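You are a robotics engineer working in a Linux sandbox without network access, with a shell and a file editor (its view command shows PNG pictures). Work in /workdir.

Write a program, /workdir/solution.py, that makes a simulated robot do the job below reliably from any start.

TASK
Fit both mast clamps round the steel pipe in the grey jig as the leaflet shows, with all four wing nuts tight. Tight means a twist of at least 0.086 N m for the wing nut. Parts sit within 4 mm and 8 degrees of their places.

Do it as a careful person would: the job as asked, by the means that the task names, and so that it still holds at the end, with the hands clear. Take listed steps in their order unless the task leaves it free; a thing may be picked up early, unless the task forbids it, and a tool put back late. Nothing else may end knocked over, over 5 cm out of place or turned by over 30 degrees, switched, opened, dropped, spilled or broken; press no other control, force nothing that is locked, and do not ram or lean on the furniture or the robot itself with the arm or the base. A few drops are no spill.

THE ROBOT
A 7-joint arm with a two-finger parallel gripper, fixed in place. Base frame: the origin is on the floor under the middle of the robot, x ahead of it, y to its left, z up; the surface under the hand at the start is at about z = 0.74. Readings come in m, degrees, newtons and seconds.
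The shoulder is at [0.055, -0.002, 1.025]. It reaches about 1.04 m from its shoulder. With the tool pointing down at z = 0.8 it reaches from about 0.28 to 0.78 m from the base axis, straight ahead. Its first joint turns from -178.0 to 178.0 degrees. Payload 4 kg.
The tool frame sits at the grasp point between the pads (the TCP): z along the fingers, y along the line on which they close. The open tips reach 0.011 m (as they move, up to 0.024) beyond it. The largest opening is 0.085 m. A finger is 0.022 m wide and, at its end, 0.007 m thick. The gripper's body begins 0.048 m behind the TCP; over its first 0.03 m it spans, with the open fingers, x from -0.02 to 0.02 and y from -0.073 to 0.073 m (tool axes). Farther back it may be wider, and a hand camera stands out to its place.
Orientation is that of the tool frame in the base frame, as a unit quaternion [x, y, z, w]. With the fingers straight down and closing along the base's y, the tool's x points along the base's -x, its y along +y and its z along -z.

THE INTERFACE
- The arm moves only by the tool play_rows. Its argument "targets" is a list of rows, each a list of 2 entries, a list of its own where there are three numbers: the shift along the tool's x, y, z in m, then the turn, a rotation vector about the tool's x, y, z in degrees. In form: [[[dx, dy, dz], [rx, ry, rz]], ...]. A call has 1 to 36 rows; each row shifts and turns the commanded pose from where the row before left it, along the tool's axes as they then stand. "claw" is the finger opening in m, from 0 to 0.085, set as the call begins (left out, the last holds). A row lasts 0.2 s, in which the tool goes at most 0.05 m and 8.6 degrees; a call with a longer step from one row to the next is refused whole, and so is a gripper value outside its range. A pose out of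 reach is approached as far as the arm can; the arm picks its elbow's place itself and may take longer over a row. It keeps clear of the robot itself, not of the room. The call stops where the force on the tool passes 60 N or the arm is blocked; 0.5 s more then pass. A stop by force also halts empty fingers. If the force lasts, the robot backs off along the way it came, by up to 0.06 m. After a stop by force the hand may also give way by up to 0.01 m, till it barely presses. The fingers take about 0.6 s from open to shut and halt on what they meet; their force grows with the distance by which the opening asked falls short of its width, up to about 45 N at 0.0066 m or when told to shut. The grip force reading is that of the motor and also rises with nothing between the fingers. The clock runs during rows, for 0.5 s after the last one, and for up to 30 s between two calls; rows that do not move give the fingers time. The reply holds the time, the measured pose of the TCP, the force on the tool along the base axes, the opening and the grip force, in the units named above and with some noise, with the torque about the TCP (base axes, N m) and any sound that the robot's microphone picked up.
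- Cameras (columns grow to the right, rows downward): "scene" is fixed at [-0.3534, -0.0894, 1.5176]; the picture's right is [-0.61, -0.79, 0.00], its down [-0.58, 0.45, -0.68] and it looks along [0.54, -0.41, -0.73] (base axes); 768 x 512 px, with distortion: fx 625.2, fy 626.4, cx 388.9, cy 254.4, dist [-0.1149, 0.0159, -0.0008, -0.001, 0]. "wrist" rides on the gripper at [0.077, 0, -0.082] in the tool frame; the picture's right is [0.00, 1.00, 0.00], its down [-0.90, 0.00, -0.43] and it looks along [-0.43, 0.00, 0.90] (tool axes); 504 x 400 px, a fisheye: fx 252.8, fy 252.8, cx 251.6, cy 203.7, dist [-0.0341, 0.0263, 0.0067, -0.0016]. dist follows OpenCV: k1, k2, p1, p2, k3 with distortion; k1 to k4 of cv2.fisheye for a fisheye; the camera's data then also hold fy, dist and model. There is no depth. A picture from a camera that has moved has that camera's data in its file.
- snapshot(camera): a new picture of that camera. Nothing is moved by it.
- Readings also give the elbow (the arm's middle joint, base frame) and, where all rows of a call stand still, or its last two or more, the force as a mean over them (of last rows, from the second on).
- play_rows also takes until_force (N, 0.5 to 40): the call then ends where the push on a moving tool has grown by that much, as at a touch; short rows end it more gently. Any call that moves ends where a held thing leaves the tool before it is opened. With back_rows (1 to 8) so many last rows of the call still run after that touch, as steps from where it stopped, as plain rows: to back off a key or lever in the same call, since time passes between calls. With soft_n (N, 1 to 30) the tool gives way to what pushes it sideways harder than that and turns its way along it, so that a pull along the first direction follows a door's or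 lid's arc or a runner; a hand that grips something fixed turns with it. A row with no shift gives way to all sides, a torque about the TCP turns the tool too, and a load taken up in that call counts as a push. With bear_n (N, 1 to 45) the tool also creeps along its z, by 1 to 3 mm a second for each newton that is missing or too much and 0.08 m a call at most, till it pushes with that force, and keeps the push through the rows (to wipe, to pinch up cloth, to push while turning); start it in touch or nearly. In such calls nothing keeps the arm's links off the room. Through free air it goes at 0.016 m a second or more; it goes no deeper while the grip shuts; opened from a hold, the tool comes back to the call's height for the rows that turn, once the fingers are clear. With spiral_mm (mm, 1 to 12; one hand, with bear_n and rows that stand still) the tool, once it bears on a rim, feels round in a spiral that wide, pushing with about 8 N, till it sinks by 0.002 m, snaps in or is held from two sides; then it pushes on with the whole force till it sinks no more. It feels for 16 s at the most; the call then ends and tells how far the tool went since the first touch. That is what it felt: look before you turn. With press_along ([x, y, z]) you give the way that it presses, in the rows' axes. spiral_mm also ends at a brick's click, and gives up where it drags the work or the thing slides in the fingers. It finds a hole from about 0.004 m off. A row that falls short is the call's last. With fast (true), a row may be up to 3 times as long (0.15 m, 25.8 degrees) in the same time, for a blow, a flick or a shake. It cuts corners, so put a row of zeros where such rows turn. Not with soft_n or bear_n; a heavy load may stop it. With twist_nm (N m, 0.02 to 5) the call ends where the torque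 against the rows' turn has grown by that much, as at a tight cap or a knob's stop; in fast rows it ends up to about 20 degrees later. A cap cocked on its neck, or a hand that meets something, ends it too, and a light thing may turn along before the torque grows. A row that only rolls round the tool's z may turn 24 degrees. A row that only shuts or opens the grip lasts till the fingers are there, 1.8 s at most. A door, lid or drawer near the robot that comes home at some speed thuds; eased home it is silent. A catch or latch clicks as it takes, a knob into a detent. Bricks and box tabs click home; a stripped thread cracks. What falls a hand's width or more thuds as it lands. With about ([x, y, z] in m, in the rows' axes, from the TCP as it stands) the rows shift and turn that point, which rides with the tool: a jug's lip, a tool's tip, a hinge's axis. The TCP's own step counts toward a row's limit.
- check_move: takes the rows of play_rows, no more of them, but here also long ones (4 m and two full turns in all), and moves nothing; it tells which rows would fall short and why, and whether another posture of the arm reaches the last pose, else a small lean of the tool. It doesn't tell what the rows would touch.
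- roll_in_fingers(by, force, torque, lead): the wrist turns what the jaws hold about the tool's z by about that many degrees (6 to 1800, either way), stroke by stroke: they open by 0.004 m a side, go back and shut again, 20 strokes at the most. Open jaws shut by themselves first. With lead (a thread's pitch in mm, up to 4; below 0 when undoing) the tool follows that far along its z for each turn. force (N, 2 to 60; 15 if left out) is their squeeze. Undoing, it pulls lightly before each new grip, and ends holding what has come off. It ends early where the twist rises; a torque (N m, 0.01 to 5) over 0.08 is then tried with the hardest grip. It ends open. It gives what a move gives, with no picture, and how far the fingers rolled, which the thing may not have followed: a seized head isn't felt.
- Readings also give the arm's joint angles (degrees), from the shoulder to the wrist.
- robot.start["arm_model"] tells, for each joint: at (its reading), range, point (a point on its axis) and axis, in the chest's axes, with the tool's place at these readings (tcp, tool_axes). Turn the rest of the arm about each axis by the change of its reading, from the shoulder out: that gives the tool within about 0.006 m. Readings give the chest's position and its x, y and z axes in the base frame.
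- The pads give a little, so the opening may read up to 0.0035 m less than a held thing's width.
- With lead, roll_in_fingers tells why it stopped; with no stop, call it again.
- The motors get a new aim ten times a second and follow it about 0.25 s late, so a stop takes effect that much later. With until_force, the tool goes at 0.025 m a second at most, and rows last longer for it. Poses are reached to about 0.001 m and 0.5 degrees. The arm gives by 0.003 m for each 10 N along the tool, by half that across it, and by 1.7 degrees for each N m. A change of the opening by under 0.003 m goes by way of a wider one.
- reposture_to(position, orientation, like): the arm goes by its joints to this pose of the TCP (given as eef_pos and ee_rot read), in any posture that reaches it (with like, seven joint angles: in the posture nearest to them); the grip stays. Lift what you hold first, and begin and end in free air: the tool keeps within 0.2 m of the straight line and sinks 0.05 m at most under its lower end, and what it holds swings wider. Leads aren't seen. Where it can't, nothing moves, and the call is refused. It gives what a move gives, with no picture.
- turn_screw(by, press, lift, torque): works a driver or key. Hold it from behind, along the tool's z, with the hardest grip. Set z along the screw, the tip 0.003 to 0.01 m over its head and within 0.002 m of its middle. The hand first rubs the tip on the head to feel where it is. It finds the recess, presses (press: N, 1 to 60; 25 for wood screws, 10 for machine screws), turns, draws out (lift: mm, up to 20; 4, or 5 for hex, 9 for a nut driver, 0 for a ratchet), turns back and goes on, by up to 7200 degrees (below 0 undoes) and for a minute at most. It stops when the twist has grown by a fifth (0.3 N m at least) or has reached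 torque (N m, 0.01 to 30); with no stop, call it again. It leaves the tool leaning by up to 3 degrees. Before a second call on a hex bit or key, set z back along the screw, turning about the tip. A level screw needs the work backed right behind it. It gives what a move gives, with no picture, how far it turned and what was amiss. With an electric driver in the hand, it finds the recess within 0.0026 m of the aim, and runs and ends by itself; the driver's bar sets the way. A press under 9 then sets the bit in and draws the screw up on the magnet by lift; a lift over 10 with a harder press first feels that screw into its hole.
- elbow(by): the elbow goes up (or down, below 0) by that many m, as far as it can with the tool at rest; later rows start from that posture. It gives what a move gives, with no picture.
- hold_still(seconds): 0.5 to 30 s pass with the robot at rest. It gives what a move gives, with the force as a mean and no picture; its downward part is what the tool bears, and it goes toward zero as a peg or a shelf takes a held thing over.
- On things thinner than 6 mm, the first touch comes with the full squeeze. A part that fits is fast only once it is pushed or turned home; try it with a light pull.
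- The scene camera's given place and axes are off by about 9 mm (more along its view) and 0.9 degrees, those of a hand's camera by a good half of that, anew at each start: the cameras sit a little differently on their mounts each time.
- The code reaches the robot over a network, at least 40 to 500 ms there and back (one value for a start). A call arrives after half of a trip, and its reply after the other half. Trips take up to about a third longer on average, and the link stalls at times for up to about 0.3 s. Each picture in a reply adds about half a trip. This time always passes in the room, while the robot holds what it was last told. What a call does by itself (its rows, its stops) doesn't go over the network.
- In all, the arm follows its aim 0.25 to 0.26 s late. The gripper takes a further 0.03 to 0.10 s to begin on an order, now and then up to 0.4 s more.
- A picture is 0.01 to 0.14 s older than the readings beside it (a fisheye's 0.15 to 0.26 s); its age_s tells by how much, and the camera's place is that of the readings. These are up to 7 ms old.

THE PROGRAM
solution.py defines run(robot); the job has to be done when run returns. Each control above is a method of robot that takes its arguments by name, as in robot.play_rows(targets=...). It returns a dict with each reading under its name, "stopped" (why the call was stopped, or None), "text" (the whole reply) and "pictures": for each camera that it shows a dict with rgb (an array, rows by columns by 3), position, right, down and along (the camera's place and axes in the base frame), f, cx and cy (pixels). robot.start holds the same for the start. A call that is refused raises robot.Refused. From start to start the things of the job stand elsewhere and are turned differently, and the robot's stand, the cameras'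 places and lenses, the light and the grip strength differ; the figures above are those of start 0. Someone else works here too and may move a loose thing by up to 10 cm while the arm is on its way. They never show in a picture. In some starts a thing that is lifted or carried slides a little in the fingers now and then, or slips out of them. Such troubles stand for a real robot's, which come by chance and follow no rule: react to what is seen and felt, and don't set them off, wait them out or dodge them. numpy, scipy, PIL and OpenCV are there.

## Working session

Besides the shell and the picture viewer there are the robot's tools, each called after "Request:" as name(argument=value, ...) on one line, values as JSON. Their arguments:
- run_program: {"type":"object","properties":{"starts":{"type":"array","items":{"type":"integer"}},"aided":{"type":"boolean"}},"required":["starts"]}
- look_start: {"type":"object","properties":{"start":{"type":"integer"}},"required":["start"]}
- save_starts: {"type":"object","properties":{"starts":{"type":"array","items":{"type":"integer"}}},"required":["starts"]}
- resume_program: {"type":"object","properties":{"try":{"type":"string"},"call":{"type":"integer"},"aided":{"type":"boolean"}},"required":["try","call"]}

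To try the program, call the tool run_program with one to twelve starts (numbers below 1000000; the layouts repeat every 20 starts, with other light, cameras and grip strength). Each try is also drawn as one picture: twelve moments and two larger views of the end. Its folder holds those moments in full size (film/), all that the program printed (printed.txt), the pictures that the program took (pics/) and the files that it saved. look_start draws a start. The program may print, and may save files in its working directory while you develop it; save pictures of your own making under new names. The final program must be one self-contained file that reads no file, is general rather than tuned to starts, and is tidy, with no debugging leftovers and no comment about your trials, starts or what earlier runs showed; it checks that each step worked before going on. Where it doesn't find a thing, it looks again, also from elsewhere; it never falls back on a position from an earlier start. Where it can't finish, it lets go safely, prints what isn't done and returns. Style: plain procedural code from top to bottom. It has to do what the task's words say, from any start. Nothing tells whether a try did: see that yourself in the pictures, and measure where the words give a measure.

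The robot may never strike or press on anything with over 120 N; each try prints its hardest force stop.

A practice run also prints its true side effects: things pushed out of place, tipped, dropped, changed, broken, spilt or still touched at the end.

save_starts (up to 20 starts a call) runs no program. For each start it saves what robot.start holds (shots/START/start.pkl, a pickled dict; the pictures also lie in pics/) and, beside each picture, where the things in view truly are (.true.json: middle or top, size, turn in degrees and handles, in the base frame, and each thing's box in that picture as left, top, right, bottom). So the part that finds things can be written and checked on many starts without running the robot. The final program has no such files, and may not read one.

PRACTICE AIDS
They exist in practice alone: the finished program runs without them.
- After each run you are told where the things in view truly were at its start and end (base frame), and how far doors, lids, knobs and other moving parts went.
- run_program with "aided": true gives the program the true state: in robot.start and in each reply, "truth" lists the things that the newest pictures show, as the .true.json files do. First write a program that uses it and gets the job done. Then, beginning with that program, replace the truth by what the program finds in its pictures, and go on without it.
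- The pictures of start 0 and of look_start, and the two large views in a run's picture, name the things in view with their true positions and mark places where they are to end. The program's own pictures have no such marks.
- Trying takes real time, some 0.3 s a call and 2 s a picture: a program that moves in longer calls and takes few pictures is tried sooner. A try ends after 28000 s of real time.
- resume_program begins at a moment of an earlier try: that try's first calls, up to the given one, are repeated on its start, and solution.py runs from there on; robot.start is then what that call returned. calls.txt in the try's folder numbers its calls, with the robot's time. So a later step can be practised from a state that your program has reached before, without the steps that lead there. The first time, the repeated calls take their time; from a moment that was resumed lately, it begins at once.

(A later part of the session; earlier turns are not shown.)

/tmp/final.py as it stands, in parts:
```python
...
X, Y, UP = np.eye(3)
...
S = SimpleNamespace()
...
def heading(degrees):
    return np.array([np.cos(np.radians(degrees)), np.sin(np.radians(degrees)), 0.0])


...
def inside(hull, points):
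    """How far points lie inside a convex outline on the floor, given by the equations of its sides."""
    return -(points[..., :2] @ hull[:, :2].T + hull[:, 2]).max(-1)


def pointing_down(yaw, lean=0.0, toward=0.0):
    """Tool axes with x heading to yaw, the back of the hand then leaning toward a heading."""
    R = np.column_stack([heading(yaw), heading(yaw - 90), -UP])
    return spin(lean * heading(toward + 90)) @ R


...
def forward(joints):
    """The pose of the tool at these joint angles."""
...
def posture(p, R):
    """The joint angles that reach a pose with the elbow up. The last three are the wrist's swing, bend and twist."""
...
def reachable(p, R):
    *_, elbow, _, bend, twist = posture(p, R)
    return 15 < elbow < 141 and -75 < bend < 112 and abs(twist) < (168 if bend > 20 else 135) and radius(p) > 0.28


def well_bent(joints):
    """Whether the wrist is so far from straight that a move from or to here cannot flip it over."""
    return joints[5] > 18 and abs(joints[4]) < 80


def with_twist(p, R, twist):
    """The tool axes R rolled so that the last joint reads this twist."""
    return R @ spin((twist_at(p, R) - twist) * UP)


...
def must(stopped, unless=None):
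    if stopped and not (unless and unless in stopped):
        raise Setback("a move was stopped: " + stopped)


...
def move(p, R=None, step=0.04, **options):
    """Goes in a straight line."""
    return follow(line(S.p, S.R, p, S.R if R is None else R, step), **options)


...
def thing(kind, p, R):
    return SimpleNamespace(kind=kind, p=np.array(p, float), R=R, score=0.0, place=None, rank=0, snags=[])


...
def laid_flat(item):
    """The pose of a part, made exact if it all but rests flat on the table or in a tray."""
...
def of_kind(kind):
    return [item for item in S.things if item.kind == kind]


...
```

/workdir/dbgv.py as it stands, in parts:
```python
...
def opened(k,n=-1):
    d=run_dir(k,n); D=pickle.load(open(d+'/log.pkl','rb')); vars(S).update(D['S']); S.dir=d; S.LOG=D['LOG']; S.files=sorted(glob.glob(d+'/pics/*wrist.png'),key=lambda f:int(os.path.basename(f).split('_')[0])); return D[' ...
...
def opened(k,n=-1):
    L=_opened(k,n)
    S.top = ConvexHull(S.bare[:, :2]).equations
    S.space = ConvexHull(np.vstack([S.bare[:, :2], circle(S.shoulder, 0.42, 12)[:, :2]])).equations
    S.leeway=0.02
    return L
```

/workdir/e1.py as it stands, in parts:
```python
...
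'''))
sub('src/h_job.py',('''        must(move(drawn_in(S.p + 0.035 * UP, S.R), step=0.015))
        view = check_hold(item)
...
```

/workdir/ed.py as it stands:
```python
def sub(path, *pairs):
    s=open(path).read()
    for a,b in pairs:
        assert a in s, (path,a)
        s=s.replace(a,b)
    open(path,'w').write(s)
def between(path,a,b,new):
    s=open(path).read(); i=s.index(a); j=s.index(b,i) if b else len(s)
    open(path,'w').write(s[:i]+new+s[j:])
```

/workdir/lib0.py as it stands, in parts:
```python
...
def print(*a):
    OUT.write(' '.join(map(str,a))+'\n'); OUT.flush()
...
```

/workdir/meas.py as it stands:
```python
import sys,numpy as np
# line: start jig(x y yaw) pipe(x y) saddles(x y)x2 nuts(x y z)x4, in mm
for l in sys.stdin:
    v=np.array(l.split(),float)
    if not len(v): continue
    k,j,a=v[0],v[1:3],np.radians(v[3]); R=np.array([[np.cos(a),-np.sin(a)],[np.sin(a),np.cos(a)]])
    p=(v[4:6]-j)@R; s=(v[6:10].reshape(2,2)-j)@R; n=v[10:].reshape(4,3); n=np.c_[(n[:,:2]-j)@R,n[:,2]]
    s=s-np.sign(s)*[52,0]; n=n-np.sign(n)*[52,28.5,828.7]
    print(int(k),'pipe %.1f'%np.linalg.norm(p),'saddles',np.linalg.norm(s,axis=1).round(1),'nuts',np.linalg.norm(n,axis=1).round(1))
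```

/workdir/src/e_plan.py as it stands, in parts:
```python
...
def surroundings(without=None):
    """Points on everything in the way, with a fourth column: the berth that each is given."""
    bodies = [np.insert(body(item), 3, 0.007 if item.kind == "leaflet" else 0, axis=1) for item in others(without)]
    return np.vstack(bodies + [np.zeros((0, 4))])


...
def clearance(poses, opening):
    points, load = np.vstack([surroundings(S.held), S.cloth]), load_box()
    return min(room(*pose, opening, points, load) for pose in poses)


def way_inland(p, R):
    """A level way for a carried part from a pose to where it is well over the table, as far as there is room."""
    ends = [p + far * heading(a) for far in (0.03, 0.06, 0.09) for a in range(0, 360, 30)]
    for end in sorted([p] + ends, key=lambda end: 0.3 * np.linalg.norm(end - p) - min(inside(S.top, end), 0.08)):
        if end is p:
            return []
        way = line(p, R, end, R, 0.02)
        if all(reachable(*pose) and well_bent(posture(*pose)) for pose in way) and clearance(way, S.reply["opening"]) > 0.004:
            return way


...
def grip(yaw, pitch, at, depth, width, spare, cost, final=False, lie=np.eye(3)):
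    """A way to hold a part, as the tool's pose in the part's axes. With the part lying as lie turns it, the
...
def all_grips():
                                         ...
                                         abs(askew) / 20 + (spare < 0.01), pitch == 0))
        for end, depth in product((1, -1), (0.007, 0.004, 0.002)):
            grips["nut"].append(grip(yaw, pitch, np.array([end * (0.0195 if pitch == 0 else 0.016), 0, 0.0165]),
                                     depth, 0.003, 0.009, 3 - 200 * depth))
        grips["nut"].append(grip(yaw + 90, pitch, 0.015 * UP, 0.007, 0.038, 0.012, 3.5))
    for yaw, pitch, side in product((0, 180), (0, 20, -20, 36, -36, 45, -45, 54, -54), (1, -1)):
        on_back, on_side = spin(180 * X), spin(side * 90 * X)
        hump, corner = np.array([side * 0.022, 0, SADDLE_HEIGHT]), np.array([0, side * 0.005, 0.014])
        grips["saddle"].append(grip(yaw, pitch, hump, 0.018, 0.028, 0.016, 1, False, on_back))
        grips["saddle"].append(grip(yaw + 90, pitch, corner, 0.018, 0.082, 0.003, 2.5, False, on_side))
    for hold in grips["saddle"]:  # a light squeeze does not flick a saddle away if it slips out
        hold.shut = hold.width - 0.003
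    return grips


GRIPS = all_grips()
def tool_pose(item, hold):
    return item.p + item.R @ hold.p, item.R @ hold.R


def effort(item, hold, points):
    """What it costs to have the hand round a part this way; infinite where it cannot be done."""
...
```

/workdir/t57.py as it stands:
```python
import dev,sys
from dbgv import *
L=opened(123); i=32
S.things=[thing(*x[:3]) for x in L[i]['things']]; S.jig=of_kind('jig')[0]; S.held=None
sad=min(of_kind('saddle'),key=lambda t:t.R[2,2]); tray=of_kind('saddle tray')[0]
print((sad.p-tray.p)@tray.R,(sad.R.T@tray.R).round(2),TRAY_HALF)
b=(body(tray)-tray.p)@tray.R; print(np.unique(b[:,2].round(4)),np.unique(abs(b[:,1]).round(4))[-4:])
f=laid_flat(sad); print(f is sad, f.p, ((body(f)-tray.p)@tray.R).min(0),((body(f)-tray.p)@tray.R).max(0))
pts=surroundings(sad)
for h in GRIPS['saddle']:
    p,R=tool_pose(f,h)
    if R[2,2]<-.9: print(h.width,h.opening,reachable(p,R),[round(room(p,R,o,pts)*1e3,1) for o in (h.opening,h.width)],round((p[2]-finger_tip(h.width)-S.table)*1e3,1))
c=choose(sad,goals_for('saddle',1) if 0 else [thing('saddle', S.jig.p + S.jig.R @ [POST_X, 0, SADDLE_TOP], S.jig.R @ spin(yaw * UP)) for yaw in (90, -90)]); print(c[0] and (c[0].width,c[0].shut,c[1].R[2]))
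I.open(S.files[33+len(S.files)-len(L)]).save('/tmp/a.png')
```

```bash
cd /workdir && grep -n "TRAY_HALF\b" src/[a-h]_*.py | head; grep -n -A12 "^def tray_" src/b_shapes.py | cut -d- -f2-; sed -i "s/of_kind('saddle tray')\[0\]/min([t for t in S.things if 'tray' in t.kind],key=lambda t:np.linalg.norm(t.p-sad.p))/" t57.py; python t57.py
```

```text
src/b_shapes.py:13:TRAY_HALF = {"tray": (0.1055, 0.1), "pipe tray": (0.1078, 0.102)}
src/b_shapes.py:125:         **{kind: tray_edges(*half) for kind, half in TRAY_HALF.items()}}
src/b_shapes.py:156:    for kind, (x, y) in TRAY_HALF.items():
src/d_find.py:76:        if item.kind in TRAY_HALF:
src/d_find.py:77:            height[(x < TRAY_HALF[item.kind][0]) & (y < TRAY_HALF[item.kind][1])] = S.table + TRAY_FLOOR
53:def tray_edges(half_x, half_y):
    """Origin on the table under its middle. Its outline is the rim on the far sides and the foot on the near ones."""
    rim = rectangle(0.011 * UP, half_x + 0.0005, half_y + 0.0005, 0.006, cut=0.012)
    foot = rectangle(0.003 * UP, half_x - 0.001, half_y - 0.001, 0.006, cut=0.012)
    rim[:, 6:9] = rim[:, 9:12] = 0.3 * UP - rim[:, 9:12]
    foot[:, 6:9] = foot[:, 9:12] = foot[:, 9:12] - 0.3 * UP
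    return np.vstack([rim, foot])


def leaflet_edges():
    """Origin on the table under its middle, y away from the robot."""
    corners = LEAFLET_FOOT + np.array([[-0.21], [0.21]]) * X
    rise = LEAFLET_RIDGE - LEAFLET_FOOT
[-0.08  0.04  0.01] [[ 0.02  1.   -0.02]
 [ 1.   -0.02 -0.04]
 [-0.04 -0.01 -1.  ]] {'tray': (0.1055, 0.1), 'pipe tray': (0.1078, 0.102)}
[0.   0.01 0.01] [0.1 0.1 0.1 0.1]
False [ 0.59 -0.28  0.74] [-0.1 -0.   0. ] [-0.07  0.08  0.03]
0.028 0.044 True [np.float64(-1.2), np.float64(-1.2)] 10.0
0.028 0.044 True [np.float64(-1.2), np.float64(-1.2)] 10.0
0.028 0.044 True [np.float64(-1.2), np.float64(-1.2)] 12.3
0.028 0.044 False [np.float64(-2.0), np.float64(-2.0)] 12.3
0.028 0.044 False [np.float64(-1.2), np.float64(-1.2)] 12.3
0.028 0.044 True [np.float64(-1.2), np.float64(-1.2)] 12.3
0.028 0.044 True [np.float64(-1.2), np.float64(-1.2)] 10.0
0.028 0.044 True [np.float64(-1.2), np.float64(-1.2)] 10.0
0.028 0.044 True [np.float64(-1.2), np.float64(-1.2)] 12.3
0.028 0.044 True [np.float64(-1.2), np.float64(-1.2)] 12.3
0.028 0.044 True [np.float64(-1.2), np.float64(-1.2)] 12.3
0.028 0.044 False [np.float64(-2.0), np.float64(-2.0)] 12.3
None
```

View /tmp/a.png

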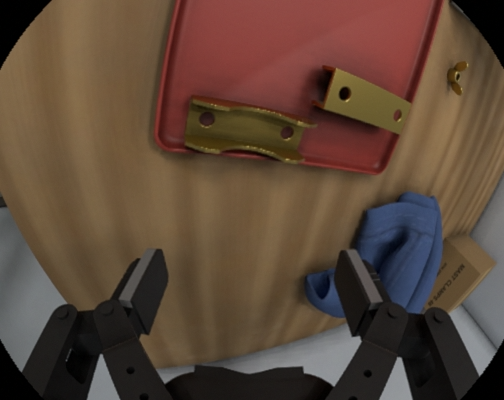

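```bash
cd /workdir && PYTHONPATH=. python - <<'E'
from ed import sub
sub('src/e_plan.py',
('''        grips["saddle"].append(grip(yaw, pitch, hump, 0.018, 0.028, 0.016, 1, False, on_back))
        grips["saddle"].append(grip(yaw + 90, pitch, corner, 0.018, 0.082, 0.003, 2.5, False, on_side))
''','''        for depth, extra in ((0.018, 0), (0.0095, 4)) if abs(pitch) <= 20 else ((0.018, 0),):
            grips["saddle"].append(grip(yaw, pitch, hump, depth, 0.028, 0.016, 1 + extra, False, on_back))
            grips["saddle"].append(grip(yaw + 90, pitch, corner, depth, 0.082, 0.003, 2.5 + extra, False, on_side))
'''),
('''        if all(reachable(*pose) and well_bent(posture(*pose)) for pose in way) and clearance(way, S.reply["opening"]) > 0.004:
            return way''','''        easy = all(reachable(*pose) and well_bent(posture(*pose)) for pose in way)
        if easy and clearance(way, S.reply["opening"]) > 0.004:
            return way'''))
E
python t57.py | tail -1; (timeout 100 python t55.py 68 > /tmp/a68.txt & timeout 100 python t55.py 61 > /tmp/a61.txt; wait); cat /tmp/a68.txt /tmp/a61.txt; python final.py && cp solution.py final_050.py && rm -rf src_050 && cp -r src src_050; diff final_048.py solution.py
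```

```text
(0.028, 0.025, array([ 0.,  0., -1.]))
68 back r0.62 -[28 11 z39]-> back -[28 11 z74]-> end -[28 10 z38]-> up -[28 11 z96]-> JIG 10
68 back r0.69 -[28 11 z41]-> back -[28 11 z74]-> end -[28 10 z38]-> up -[28 11 z96]-> JIG 10
68 side r0.68 -[82 11 z31]-> side -[82 11 z23]-> up -[28 11 z96]-> JIG 7
68 side r0.70 -[80p 11 z19]-> side -[82 11 z22]-> side -[82 11 z23]-> up -[28 11 z96]-> JIG 8
61 back r0.73 -[28 11 z30]-> back -[28 01 z74]-> end -[28 10 z38]-> up -[28 11 z96]-> JIG 9
61 back r0.69 -[28 11 z39]-> back -[28 01 z74]-> end -[28 10 z38]-> up -[28 11 z96]-> JIG 10
61 side r0.71 -[82 11 z22]-> side -[82 10 z23]-> up -[28 11 z96]-> JIG 7
61 side r0.54 -[82 10 z23]-> up -[28 11 z96]-> JIG 3
undefined set()
unused globals set()
long lines []
2070 lines
1010a1011,1022
> def way_inland(p, R):
>     """A level way for a carried part from a pose to where it is well over the table, as far as there is room."""
>     ends = [p + far * heading(a) for far in (0.03, 0.06, 0.09) for a in range(0, 360, 30)]
>     for end in sorted([p] + ends, key=lambda end: 0.3 * np.linalg.norm(end - p) - min(inside(S.top, end), 0.08)):
>         if end is p:
>             return []
>         way = line(p, R, end, R, 0.02)
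>         easy = all(reachable(*pose) and well_bent(posture(*pose)) for pose in way)
>         if easy and clearance(way, S.reply["opening"]) > 0.004:
>             return way
> 
> 
1032c1044
<     for height, reach in product((0.15, 0.22, 0.29), (0.58, 0.51, 0.44)):
---
>     for height, reach in product((0.15, 0.22, 0.29), (0.58, 0.51, 0.44, 0.65)):
1038c1050
<             fall = max(at[2] - S.table + 2 * max(0, 0.06 - inside(S.top, at)) for at, _ in way)
---
>             fall = max(at[2] - S.table + 2 * max(0, 0.1 - inside(S.top, at)) for at, _ in way)
1101,1102c1113,1117
<         grips["saddle"].append(grip(yaw, pitch, hump, 0.018, 0.028, 0.016, 1, False, on_back))
<         grips["saddle"].append(grip(yaw + 90, pitch, corner, 0.018, 0.082, 0.003, 2.5, False, on_side))
---
>         for depth, extra in ((0.018, 0), (0.0095, 4)) if abs(pitch) <= 20 else ((0.018, 0),):
>             grips["saddle"].append(grip(yaw, pitch, hump, depth, 0.028, 0.016, 1 + extra, False, on_back))
>             grips["saddle"].append(grip(yaw + 90, pitch, corner, depth, 0.082, 0.003, 2.5 + extra, False, on_side))
>     for hold in grips["saddle"]:  # a light squeeze does not flick a saddle away if it slips out
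>         hold.shut = hold.width - 0.003
1549c1564
<     least = hold.width - 0.0035 if hold.shut else 0.0012
---
>     least = max(hold.width - 0.0035, hold.shut + 0.0012) if hold.shut else 0.0012
1620,1622c1635,1638
<     """Lifts a part that has just been gripped. If it weighs too much, something has come along: all is put back."""
<     p = S.p
<     must(move(drawn_in(p + 0.035 * UP, S.R), step=0.015))
---
>     """Lifts a gripped part, away from the table's edge. If it weighs too much, something came along: all is put back."""
>     p, R = S.p, S.R
>     above = drawn_in(p + 0.035 * UP, R)
>     must(follow(line(p, R, above, R, 0.015) + way_inland(above, R)))
1624c1640
<         must(move(p, step=0.01))
---
>         must(follow(line(S.p, R, above, R, 0.02) + line(above, R, p, R, 0.01)))
1772a1789,1791
>     if kind == "saddle":
>         must(move(p + start * UP, R))
>         must(rest(2, claw=item.hold.width - 0.007))
```

```bash
cd /workdir && PYTHONPATH=. python - <<'E'
from ed import sub
sub('src/e_plan.py',('# a light squeeze does not flick a saddle away if it slips out','# its flat sides need only a light squeeze'))
sub('src/h_job.py',('''    if kind == "saddle":
        must(move(p + start''','''    if kind == "saddle":  # a firm grip keeps it square if it meets a leg
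        must(move(p + start'''))
E
cat > t58.py <<'E'
import dev,sys,time
from dbgv import *
L=opened(140); i=20
S.things=[thing(*x[:3]) for x in L[i]['things']]; S.jig=of_kind('jig')[0]; S.held=None; S.reply=dict(L[i]['r'])
for h in (.15,.22,.29):
    at=np.r_[(S.shoulder+.65*heading(-80))[:2],S.table+h]; R=with_twist(at,pointing_down(0),30); q=posture(at,R)
    print(h,reachable(at,R),q.round(),(forward(q)[0]-at).round(4))
for it in S.things:
    if it.kind in GRIPS:
        h=min(GRIPS[it.kind],key=lambda h:h.cost+effort(laid_flat(it),h,surroundings(it)))
        f=laid_flat(it); p,R=tool_pose(f,h); it.in_hand=thing(it.kind,(f.p-p)@R,R.T@f.R); S.held=it; S.reply['opening']=h.width
        t=time.time(); w=way_inland(p+.035*UP,R); print(it.kind,round(inside(S.top,p),3),len(w),w and round(inside(S.top,w[-1][0]),3),round(time.time()-t,2)); S.held=None
E
python t58.py; python final.py && cp solution.py final_050.py && rm -rf src_050 && cp -r src src_050
```

```text
0.15 True [-80.  55.   0.  48.  -0.  77.  30.] [ 0.  0. -0.]
0.22 True [-80.  53.   0.  39.  -0.  88.  30.] [ 0.  0. -0.]
0.29 True [-80.  55.   0.  22.  -0. 103.  30.] [ 0.  0. -0.]
undefined set()
unused globals set()
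long lines []
2070 lines
```

```bash
cd /workdir && sed -i 's/i=20/i=-1/' t58.py && timeout 40 python t58.py | tail -n +4; cmp solution.py final_050.py
```

```text
pipe 0.274 0 [] 0.0
saddle 0.264 0 [] 0.0
saddle 0.037 5 0.089 0.01
bolt 0.168 0 [] 0.0
bolt 0.186 0 [] 0.0
nut 0.101 0 [] 0.0
nut 0.249 0 [] 0.0
nut 0.328 0 [] 0.0
nut 0.094 0 [] 0.0
```

Request:
run_program(starts=[150,151,152,153,154,155,156,157,158,159])

```text
start 150: the program ran to its end; ended at 1325 s after 781 calls; force stops 0; side effects: none; picture: runs/050_start150/film.png
truly, at the start (base frame, m): grey clamp jig middle [0.591, -0.089, 0.773], turned 0.0 degrees; short steel pipe middle [0.672, 0.115, 0.77], turned -86.0 degrees; u-bolt middle [0.567, 0.16, 0.758], turned -176.0 degrees; pipe saddle middle [0.469, -0.253, 0.752], turned 42.0 degrees; u-bolt middle [0.575, 0.056, 0.758], turned -176.0 degrees; pipe saddle middle [0.677, -0.299, 0.752], turned -81.0 degrees; wing nut middle [0.576, -0.281, 0.75], turned -17.0 degrees; wing nut middle [0.426, -0.519, 0.75], turned 174.0 degrees; wing nut middle [0.466, -0.467, 0.75], turned 109.0 degrees; wing nut middle [0.572, -0.575, 0.75], turned 137.0 degrees; red pipe tray middle [0.617, 0.111, 0.749], turned -86.0 degrees; mast clamps leaflet middle [0.847, -0.155, 0.873], turned -90.0 degrees; teal t-shirt middle [0.727, 0.369, 0.777]
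truly, at the end (base frame, m): grey clamp jig middle [0.591, -0.089, 0.773], turned 0.0 degrees; short steel pipe middle [0.592, -0.089, 0.784], turned 180.0 degrees; u-bolt middle [0.539, -0.089, 0.79], turned 179.0 degrees; pipe saddle middle [0.644, -0.088, 0.807], turned 0.0 degrees; u-bolt middle [0.643, -0.089, 0.79], turned 0.0 degrees; pipe saddle middle [0.539, -0.089, 0.807], turned 180.0 degrees; wing nut middle [0.643, -0.059, 0.827], turned -167.0 degrees; wing nut middle [0.539, -0.06, 0.829], turned -20.0 degrees; wing nut middle [0.643, -0.115, 0.83], turned -49.0 degrees; wing nut middle [0.539, -0.117, 0.828], turned -94.0 degrees; red pipe tray middle [0.617, 0.111, 0.749], turned -86.0 degrees; mast clamps leaflet middle [0.847, -0.155, 0.873], turned -90.0 degrees; red saddle tray middle [0.627, -0.434, 0.746], turned -90.0 degrees
Both clamps are fitted and tight.

start 151: the program ran to its end; ended at 1528 s after 862 calls; force stops 0; side effects: none; picture: runs/050_start151/film.png
truly, at the start (base frame, m): grey clamp jig middle [0.523, 0.005, 0.773], turned -18.0 degrees; short steel pipe middle [0.705, 0.076, 0.764], turned 85.0 degrees; u-bolt middle [0.594, 0.355, 0.758], turned -177.0 degrees; pipe saddle middle [0.788, -0.354, 0.752], turned -2.0 degrees; u-bolt middle [0.599, 0.251, 0.758], turned -177.0 degrees; pipe saddle middle [0.701, -0.166, 0.754], turned 177.0 degrees; wing nut middle [0.56, -0.395, 0.75], turned 125.0 degrees; wing nut middle [0.573, -0.231, 0.754], turned -113.0 degrees; wing nut middle [0.664, -0.372, 0.754], turned 24.0 degrees; wing nut middle [0.491, -0.167, 0.75], turned 177.0 degrees; red pipe tray middle [0.642, 0.306, 0.749], turned -87.0 degrees
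truly, at the end (base frame, m): grey clamp jig middle [0.523, 0.005, 0.773], turned -18.0 degrees; short steel pipe middle [0.524, 0.005, 0.784], turned -18.0 degrees; u-bolt middle [0.474, 0.021, 0.79], turned 161.0 degrees; pipe saddle middle [0.474, 0.022, 0.807], turned -18.0 degrees; u-bolt middle [0.573, -0.011, 0.79], turned 162.0 degrees; pipe saddle middle [0.573, -0.011, 0.807], turned 162.0 degrees; wing nut middle [0.483, 0.049, 0.828], turned 172.0 degrees; wing nut middle [0.564, -0.037, 0.829], turned -131.0 degrees; wing nut middle [0.465, -0.004, 0.829], turned 56.0 degrees; wing nut middle [0.582, 0.017, 0.828], turned -6.0 degrees; red saddle tray middle [0.658, -0.28, 0.746], turned -90.0 degrees; mast clamps leaflet middle [0.894, -0.018, 0.873], turned -92.0 degrees
Both clamps are fitted and tight.

start 152: the program ran to its end; ended at 1421 s after 811 calls; force stops 0; side effects: none; picture: runs/050_start152/film.png
truly, at the start (base frame, m): grey clamp jig middle [0.437, 0.195, 0.773], turned -56.0 degrees; short steel pipe middle [0.593, 0.471, 0.77], turned -95.0 degrees; u-bolt middle [0.498, 0.532, 0.758], turned 175.0 degrees; pipe saddle middle [0.625, 0.095, 0.752], turned 22.0 degrees; u-bolt middle [0.488, 0.428, 0.758], turned 175.0 degrees; pipe saddle middle [0.592, -0.14, 0.756], turned -123.0 degrees; wing nut middle [0.64, 0.248, 0.75], turned 27.0 degrees; wing nut middle [0.619, 0.196, 0.75], turned 129.0 degrees; wing nut middle [0.676, -0.063, 0.75], turned -73.0 degrees; wing nut middle [0.572, 0.051, 0.75], turned 85.0 degrees; red pipe tray middle [0.539, 0.476, 0.749], turned -95.0 degrees; mast clamps leaflet middle [0.796, 0.297, 0.873], turned -96.0 degrees
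truly, at the end (base frame, m): grey clamp jig middle [0.437, 0.195, 0.773], turned -56.0 degrees; short steel pipe middle [0.437, 0.195, 0.784], turned 124.0 degrees; u-bolt middle [0.407, 0.238, 0.79], turned -56.0 degrees; pipe saddle middle [0.408, 0.237, 0.807], turned 124.0 degrees; u-bolt middle [0.466, 0.152, 0.79], turned -56.0 degrees; pipe saddle middle [0.467, 0.152, 0.807], turned 124.0 degrees; wing nut middle [0.384, 0.222, 0.829], turned 165.0 degrees; wing nut middle [0.444, 0.137, 0.83], turned 47.0 degrees; wing nut middle [0.431, 0.254, 0.829], turned 51.0 degrees; wing nut middle [0.492, 0.169, 0.827], turned -136.0 degrees; mast clamps leaflet middle [0.796, 0.297, 0.873], turned -96.0 degrees; red saddle tray middle [0.558, -0.08, 0.746], turned -90.0 degrees; red pipe tray middle [0.539, 0.476, 0.749], turned -95.0 degrees
Both clamps are fitted and tight.

start 153: the program ran to its end; ended at 1470 s after 845 calls; force stops 0; side effects: none; picture: runs/050_start153/film.png
truly, at the start (base frame, m): grey clamp jig middle [0.531, 0.1, 0.773], turned -163.0 degrees; short steel pipe middle [0.671, 0.427, 0.77], turned -89.0 degrees; u-bolt middle [0.57, 0.477, 0.758], turned -179.0 degrees; pipe saddle middle [0.623, -0.121, 0.756], turned -10.0 degrees; u-bolt middle [0.572, 0.373, 0.758], turned -179.0 degrees; pipe saddle middle [0.438, -0.138, 0.752], turned 2.0 degrees; wing nut middle [0.72, 0.22, 0.75], turned -89.0 degrees; wing nut middle [0.724, -0.206, 0.75], turned 33.0 degrees; wing nut middle [0.637, -0.216, 0.754], turned 61.0 degrees; wing nut middle [0.463, -0.039, 0.75], turned -104.0 degrees; red saddle tray middle [0.608, -0.13, 0.746], turned -90.0 degrees
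truly, at the end (base frame, m): grey clamp jig middle [0.531, 0.1, 0.773], turned -163.0 degrees; short steel pipe middle [0.532, 0.1, 0.784], turned -164.0 degrees; u-bolt middle [0.481, 0.085, 0.79], turned -164.0 degrees; pipe saddle middle [0.481, 0.086, 0.807], turned 16.0 degrees; u-bolt middle [0.581, 0.115, 0.79], turned -164.0 degrees; pipe saddle middle [0.581, 0.115, 0.807], turned 16.0 degrees; wing nut middle [0.489, 0.058, 0.829], turned -15.0 degrees; wing nut middle [0.473, 0.113, 0.828], turned -149.0 degrees; wing nut middle [0.588, 0.088, 0.829], turned -50.0 degrees; wing nut middle [0.573, 0.143, 0.828], turned -134.0 degrees; red saddle tray middle [0.608, -0.13, 0.746], turned -90.0 degrees; mast clamps leaflet middle [0.846, 0.164, 0.873], turned -92.0 degrees
Both clamps are fitted and tight.

start 154: the program ran to its end; ended at 1608 s after 912 calls; force stops 0; side effects: none; picture: runs/050_start154/film.png
truly, at the start (base frame, m): grey clamp jig middle [0.318, 0.356, 0.773], turned 131.0 degrees; short steel pipe middle [0.092, 0.527, 0.764], turned 151.0 degrees; u-bolt middle [0.126, 0.684, 0.758], turned -135.0 degrees; pipe saddle middle [0.423, 0.236, 0.754], turned 143.0 degrees; u-bolt middle [0.2, 0.61, 0.758], turned -135.0 degrees; pipe saddle middle [0.678, 0.309, 0.755], turned 131.0 degrees; wing nut middle [0.66, 0.211, 0.754], turned -115.0 degrees; wing nut middle [0.641, 0.098, 0.75], turned -141.0 degrees; wing nut middle [0.51, 0.369, 0.75], turned 82.0 degrees; wing nut middle [0.488, 0.206, 0.75], turned -14.0 degrees; red saddle tray middle [0.593, 0.267, 0.746], turned -45.0 degrees; mast clamps leaflet middle [0.58, 0.614, 0.873], turned -47.0 degrees
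truly, at the end (base frame, m): grey clamp jig middle [0.378, 0.407, 0.773], turned 133.0 degrees; short steel pipe middle [0.378, 0.407, 0.784], turned 132.0 degrees; u-bolt middle [0.413, 0.369, 0.79], turned 132.0 degrees; pipe saddle middle [0.342, 0.447, 0.807], turned 132.0 degrees; u-bolt middle [0.343, 0.445, 0.79], turned 132.0 degrees; pipe saddle middle [0.413, 0.369, 0.807], turned 132.0 degrees; wing nut middle [0.435, 0.389, 0.828], turned -67.0 degrees; wing nut middle [0.393, 0.35, 0.83], turned 39.0 degrees; wing nut middle [0.365, 0.465, 0.828], turned 158.0 degrees; wing nut middle [0.322, 0.427, 0.829], turned 20.0 degrees; red saddle tray middle [0.593, 0.267, 0.746], turned -45.0 degrees; mast clamps leaflet middle [0.58, 0.614, 0.873], turned -47.0 degrees
Setback: the jig does not show clearly
Both clamps are fitted and tight.

start 155: the program ran to its end; ended at 1610 s after 786 calls; force stops 0; side effects: none; picture: runs/050_start155/film.png
truly, at the start (base frame, m): grey clamp jig middle [0.655, 0.048, 0.773], turned -6.0 degrees; short steel pipe middle [0.798, 0.281, 0.77], turned -73.0 degrees; u-bolt middle [0.686, 0.302, 0.758], turned -163.0 degrees; pipe saddle middle [0.595, -0.252, 0.752], turned -44.0 degrees; u-bolt middle [0.716, 0.203, 0.758], turned -163.0 degrees; pipe saddle middle [0.621, -0.437, 0.752], turned 42.0 degrees; wing nut middle [0.862, -0.118, 0.75], turned 82.0 degrees; wing nut middle [0.729, -0.234, 0.754], turned 83.0 degrees; wing nut middle [0.638, -0.073, 0.75], turned 31.0 degrees; wing nut middle [0.577, -0.166, 0.75], turned -115.0 degrees; red pipe tray middle [0.745, 0.266, 0.749], turned -73.0 degrees
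truly, at the end (base frame, m): grey clamp jig middle [0.655, 0.048, 0.773], turned -6.0 degrees; short steel pipe middle [0.655, 0.048, 0.784], turned 174.0 degrees; u-bolt middle [0.603, 0.053, 0.79], turned -6.0 degrees; pipe saddle middle [0.707, 0.043, 0.807], turned -6.0 degrees; u-bolt middle [0.707, 0.043, 0.79], turned -7.0 degrees; pipe saddle middle [0.604, 0.054, 0.807], turned 174.0 degrees; wing nut middle [0.6, 0.026, 0.829], turned 67.0 degrees; wing nut middle [0.606, 0.083, 0.828], turned 9.0 degrees; wing nut middle [0.704, 0.016, 0.829], turned 34.0 degrees; wing nut middle [0.71, 0.072, 0.828], turned 26.0 degrees; red pipe tray middle [0.745, 0.266, 0.749], turned -73.0 degrees
Both clamps are fitted and tight.

start 156: the program ran to its end; ended at 1341 s after 826 calls; force stops 0; side effects: none; picture: runs/050_start156/film.png
truly, at the start (base frame, m): grey clamp jig middle [0.466, 0.215, 0.773], turned 113.0 degrees; short steel pipe middle [0.615, 0.463, 0.77], turned -93.0 degrees; u-bolt middle [0.516, 0.519, 0.758], turned 177.0 degrees; pipe saddle middle [0.585, -0.081, 0.756], turned 158.0 degrees; u-bolt middle [0.512, 0.415, 0.758], turned 177.0 degrees; pipe saddle middle [0.402, -0.162, 0.752], turned 27.0 degrees; wing nut middle [0.605, -0.171, 0.754], turned -142.0 degrees; wing nut middle [0.696, -0.029, 0.75], turned 57.0 degrees; wing nut middle [0.646, 0.119, 0.75], turned 82.0 degrees; wing nut middle [0.413, -0.004, 0.75], turned 146.0 degrees; red saddle tray middle [0.558, -0.08, 0.746], turned -90.0 degrees
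truly, at the end (base frame, m): grey clamp jig middle [0.466, 0.215, 0.773], turned 113.0 degrees; short steel pipe middle [0.465, 0.215, 0.784], turned -67.0 degrees; u-bolt middle [0.486, 0.167, 0.79], turned 112.0 degrees; pipe saddle middle [0.485, 0.167, 0.807], turned 113.0 degrees; u-bolt middle [0.446, 0.263, 0.79], turned 112.0 degrees; pipe saddle middle [0.447, 0.264, 0.807], turned 113.0 degrees; wing nut middle [0.474, 0.274, 0.827], turned -17.0 degrees; wing nut middle [0.512, 0.177, 0.829], turned 75.0 degrees; wing nut middle [0.459, 0.156, 0.829], turned 174.0 degrees; wing nut middle [0.422, 0.253, 0.83], turned 50.0 degrees; mast clamps leaflet middle [0.789, 0.231, 0.873], turned -90.0 degrees; red saddle tray middle [0.558, -0.08, 0.746], turned -90.0 degrees; red pipe tray middle [0.56, 0.465, 0.749], turned -93.0 degrees
Both clamps are fitted and tight.

start 157: the program ran to its end; ended at 1589 s after 884 calls; force stops 0; side effects: none; picture: runs/050_start157/film.png
truly, at the start (base frame, m): grey clamp jig middle [0.534, -0.016, 0.773], turned -33.0 degrees; short steel pipe middle [0.649, 0.289, 0.77], turned -88.0 degrees; u-bolt middle [0.547, 0.337, 0.758], turned -178.0 degrees; pipe saddle middle [0.659, -0.304, 0.756], turned -70.0 degrees; u-bolt middle [0.551, 0.233, 0.758], turned -178.0 degrees; pipe saddle middle [0.432, -0.189, 0.752], turned 121.0 degrees; wing nut middle [0.691, -0.082, 0.75], turned -179.0 degrees; wing nut middle [0.471, -0.317, 0.75], turned -68.0 degrees; wing nut middle [0.681, -0.155, 0.75], turned -17.0 degrees; wing nut middle [0.747, -0.328, 0.75], turned 39.0 degrees; red pipe tray middle [0.595, 0.287, 0.749], turned -88.0 degrees
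truly, at the end (base frame, m): grey clamp jig middle [0.534, -0.016, 0.773], turned -33.0 degrees; short steel pipe middle [0.534, -0.016, 0.784], turned 147.0 degrees; pipe saddle middle [0.491, 0.013, 0.807], turned -33.0 degrees; u-bolt middle [0.578, -0.045, 0.79], turned -34.0 degrees; pipe saddle middle [0.578, -0.044, 0.807], turned 147.0 degrees; wing nut middle [0.563, -0.067, 0.83], turned 21.0 degrees; wing nut middle [0.595, -0.02, 0.827], turned -168.0 degrees; wing nut middle [0.507, 0.037, 0.828], turned 31.0 degrees; wing nut middle [0.475, -0.01, 0.829], turned 88.0 degrees; red saddle tray middle [0.608, -0.28, 0.746], turned -90.0 degrees; mast clamps leaflet middle [0.842, -0.007, 0.873], turned -92.0 degrees
Both clamps are fitted and tight.

start 158: the program ran to its end; ended at 1357 s after 798 calls; force stops 0; side effects: none; picture: runs/050_start158/film.png
truly, at the start (base frame, m): grey clamp jig middle [0.593, -0.128, 0.773], turned -90.0 degrees; short steel pipe middle [0.642, 0.185, 0.77], turned -79.0 degrees; u-bolt middle [0.533, 0.217, 0.758], turned -169.0 degrees; pipe saddle middle [0.403, -0.372, 0.752], turned 31.0 degrees; u-bolt middle [0.553, 0.115, 0.758], turned -169.0 degrees; pipe saddle middle [0.623, -0.456, 0.756], turned 88.0 degrees; wing nut middle [0.522, 0.013, 0.75], turned 30.0 degrees; wing nut middle [0.76, -0.327, 0.75], turned 4.0 degrees; wing nut middle [0.47, -0.266, 0.75], turned 45.0 degrees; wing nut middle [0.482, -0.382, 0.75], turned 16.0 degrees; red saddle tray middle [0.608, -0.38, 0.746], turned -90.0 degrees
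truly, at the end (base frame, m): grey clamp jig middle [0.593, -0.128, 0.773], turned -90.0 degrees; short steel pipe middle [0.593, -0.129, 0.784], turned 90.0 degrees; u-bolt middle [0.593, -0.076, 0.79], turned -90.0 degrees; pipe saddle middle [0.594, -0.18, 0.807], turned 90.0 degrees; u-bolt middle [0.593, -0.18, 0.79], turned -90.0 degrees; pipe saddle middle [0.593, -0.076, 0.807], turned 90.0 degrees; wing nut middle [0.624, -0.18, 0.827], turned -167.0 degrees; wing nut middle [0.566, -0.076, 0.83], turned 70.0 degrees; wing nut middle [0.567, -0.18, 0.83], turned 16.0 degrees; wing nut middle [0.623, -0.076, 0.827], turned 151.0 degrees; mast clamps leaflet middle [0.825, -0.06, 0.873], turned -89.0 degrees; red saddle tray middle [0.608, -0.38, 0.746], turned -90.0 degrees; red pipe tray middle [0.588, 0.175, 0.749], turned -79.0 degrees
Setback: a move was stopped: stopped in row 34: the held thing left the tool; the commanded pose is now the measured one
Both clamps are fitted and tight.

start 159: the program ran to its end; ended at 1262 s after 802 calls; force stops 0; side effects: none; picture: runs/050_start159/film.png
truly, at the start (base frame, m): grey clamp jig middle [0.514, -0.013, 0.773], turned 180.0 degrees; short steel pipe middle [0.662, 0.311, 0.77], turned -85.0 degrees; u-bolt middle [0.557, 0.353, 0.758], turned -175.0 degrees; pipe saddle middle [0.666, -0.185, 0.756], turned -90.0 degrees; u-bolt middle [0.566, 0.25, 0.758], turned -175.0 degrees; pipe saddle middle [0.494, -0.27, 0.752], turned 165.0 degrees; wing nut middle [0.704, 0.046, 0.75], turned 60.0 degrees; wing nut middle [0.593, -0.273, 0.754], turned -133.0 degrees; wing nut middle [0.695, -0.229, 0.754], turned -148.0 degrees; wing nut middle [0.591, -0.387,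 0.75], turned 167.0 degrees; red pipe tray middle [0.607, 0.306, 0.749], turned -85.0 degrees
truly, at the end (base frame, m): grey clamp jig middle [0.514, -0.013, 0.773], turned 180.0 degrees; short steel pipe middle [0.514, -0.013, 0.784], turned 179.0 degrees; u-bolt middle [0.462, -0.012, 0.79], turned 179.0 degrees; pipe saddle middle [0.463, -0.012, 0.807], turned -1.0 degrees; u-bolt middle [0.566, -0.014, 0.79], turned 179.0 degrees; pipe saddle middle [0.567, -0.013, 0.807], turned 179.0 degrees; wing nut middle [0.566, -0.041, 0.83], turned 140.0 degrees; wing nut middle [0.567, 0.016, 0.828], turned 29.0 degrees; wing nut middle [0.461, -0.041, 0.829], turned -41.0 degrees; wing nut middle [0.463, 0.016, 0.829], turned -152.0 degrees; red saddle tray middle [0.628, -0.23, 0.746], turned -90.0 degrees; mast clamps leaflet middle [0.846, 0.052, 0.873], turned -92.0 degrees
Setback: a move was stopped: stopped in row 1: the held thing left the tool; the commanded pose is now the measured one
Both clamps are fitted and tight.
```

```bash
cd /workdir && python meas.py <<'E'
150 591 -89 0 592 -89 644 -88 539 -89 643 -59 827 539 -60 829 643 -115 830 539 -117 828
151 523 5 -18 524 5 474 22 573 -11 483 49 828 564 -37 829 465 -4 829 582 17 828
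152 437 195 -56 437 195 408 237 467 152 384 222 829 444 137 830 431 254 829 492 169 827
153 531 100 -163 532 100 481 86 581 115 489 58 829 473 113 828 588 88 829 573 143 828
154 378 407 133 378 407 342 447 413 369 435 389 828 393 350 830 365 465 828 322 427 829
155 655 48 -6 655 48 707 43 604 54 600 26 829 606 83 828 704 16 829 710 72 828
156 466 215 113 465 215 485 167 447 264 474 274 827 512 177 829 459 156 829 422 253 830
157 534 -16 -33 534 -16 491 13 578 -44 563 -67 830 595 -20 827 507 37 828 475 -10 829
158 593 -128 -90 593 -129 594 -180 593 -76 624 -180 827 566 -76 830 567 -180 830 623 -76 827
159 514 -13 180 514 -13 463 -12 567 -13 566 -41 830 567 16 828 461 -41 829 463 16 829
E
cmp solution.py runs/050_start150/solution.py && echo same file; grep -nE "truth|open\(|pickle|\blog\(|note\(|start [0-9]|trial run" solution.py; grep -n "print(" solution.py
```

```text
150 pipe 1.0 saddles [1.4 0. ] nuts [2.3 0.6 2.8 0.9]
151 pipe 1.0 saddles [1.  0.5] nuts [1.3 1.3 2.1 1.4]
152 pipe 0.0 saddles [1.1 0.9] nuts [0.5 2.3 0.6 3.1]
153 pipe 1.0 saddles [1.2 0.3] nuts [0.8 1.2 1.1 1.1]
154 pipe 0.0 saddles [2.  0.5] nuts [1.1 1.4 1.8 1.5]
155 pipe 0.0 saddles [0.5 0.9] nuts [1.  1.4 1.8 1.3]
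156 pipe 1.0 saddles [1.3 1.7] nuts [2.7 1.4 1.1 3.1]
157 pipe 0.0 saddles [0.9 0.5] nuts [2.  2.6 1.5 1.6]
158 pipe 1.0 saddles [1. 0.] nuts [3.  2.  2.8 2.3]
159 pipe 0.0 saddles [1.4 1. ] nuts [1.4 1.3 1.2 1.2]
same file
475:    red, green, blue = np.log(picture["rgb"].astype(np.float32) + 10).transpose(2, 0, 1)
704:def footprint(points, cell):
738:    patterns = [leaflet_pattern(yaw, cell) if kind == "leaflet" else footprint(points @ spin(yaw * UP).T, cell)
2027:            print("Setback:", setback)
2069:    print("Not done: " + "; ".join(undone) if undone else "Both clamps are fitted and tight.")
```

View /workdir/runs/050_start157/film.png

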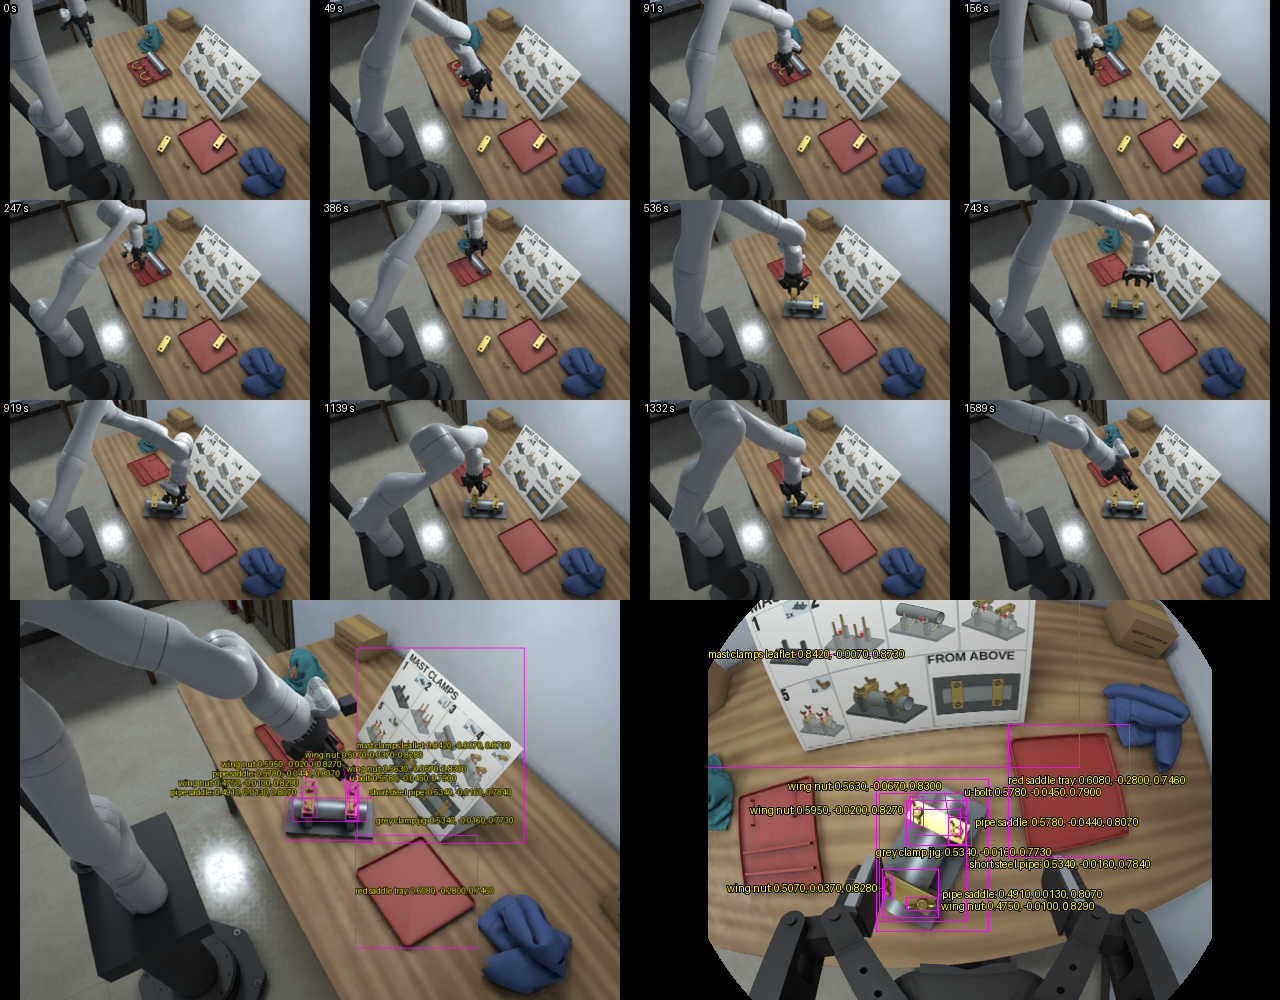

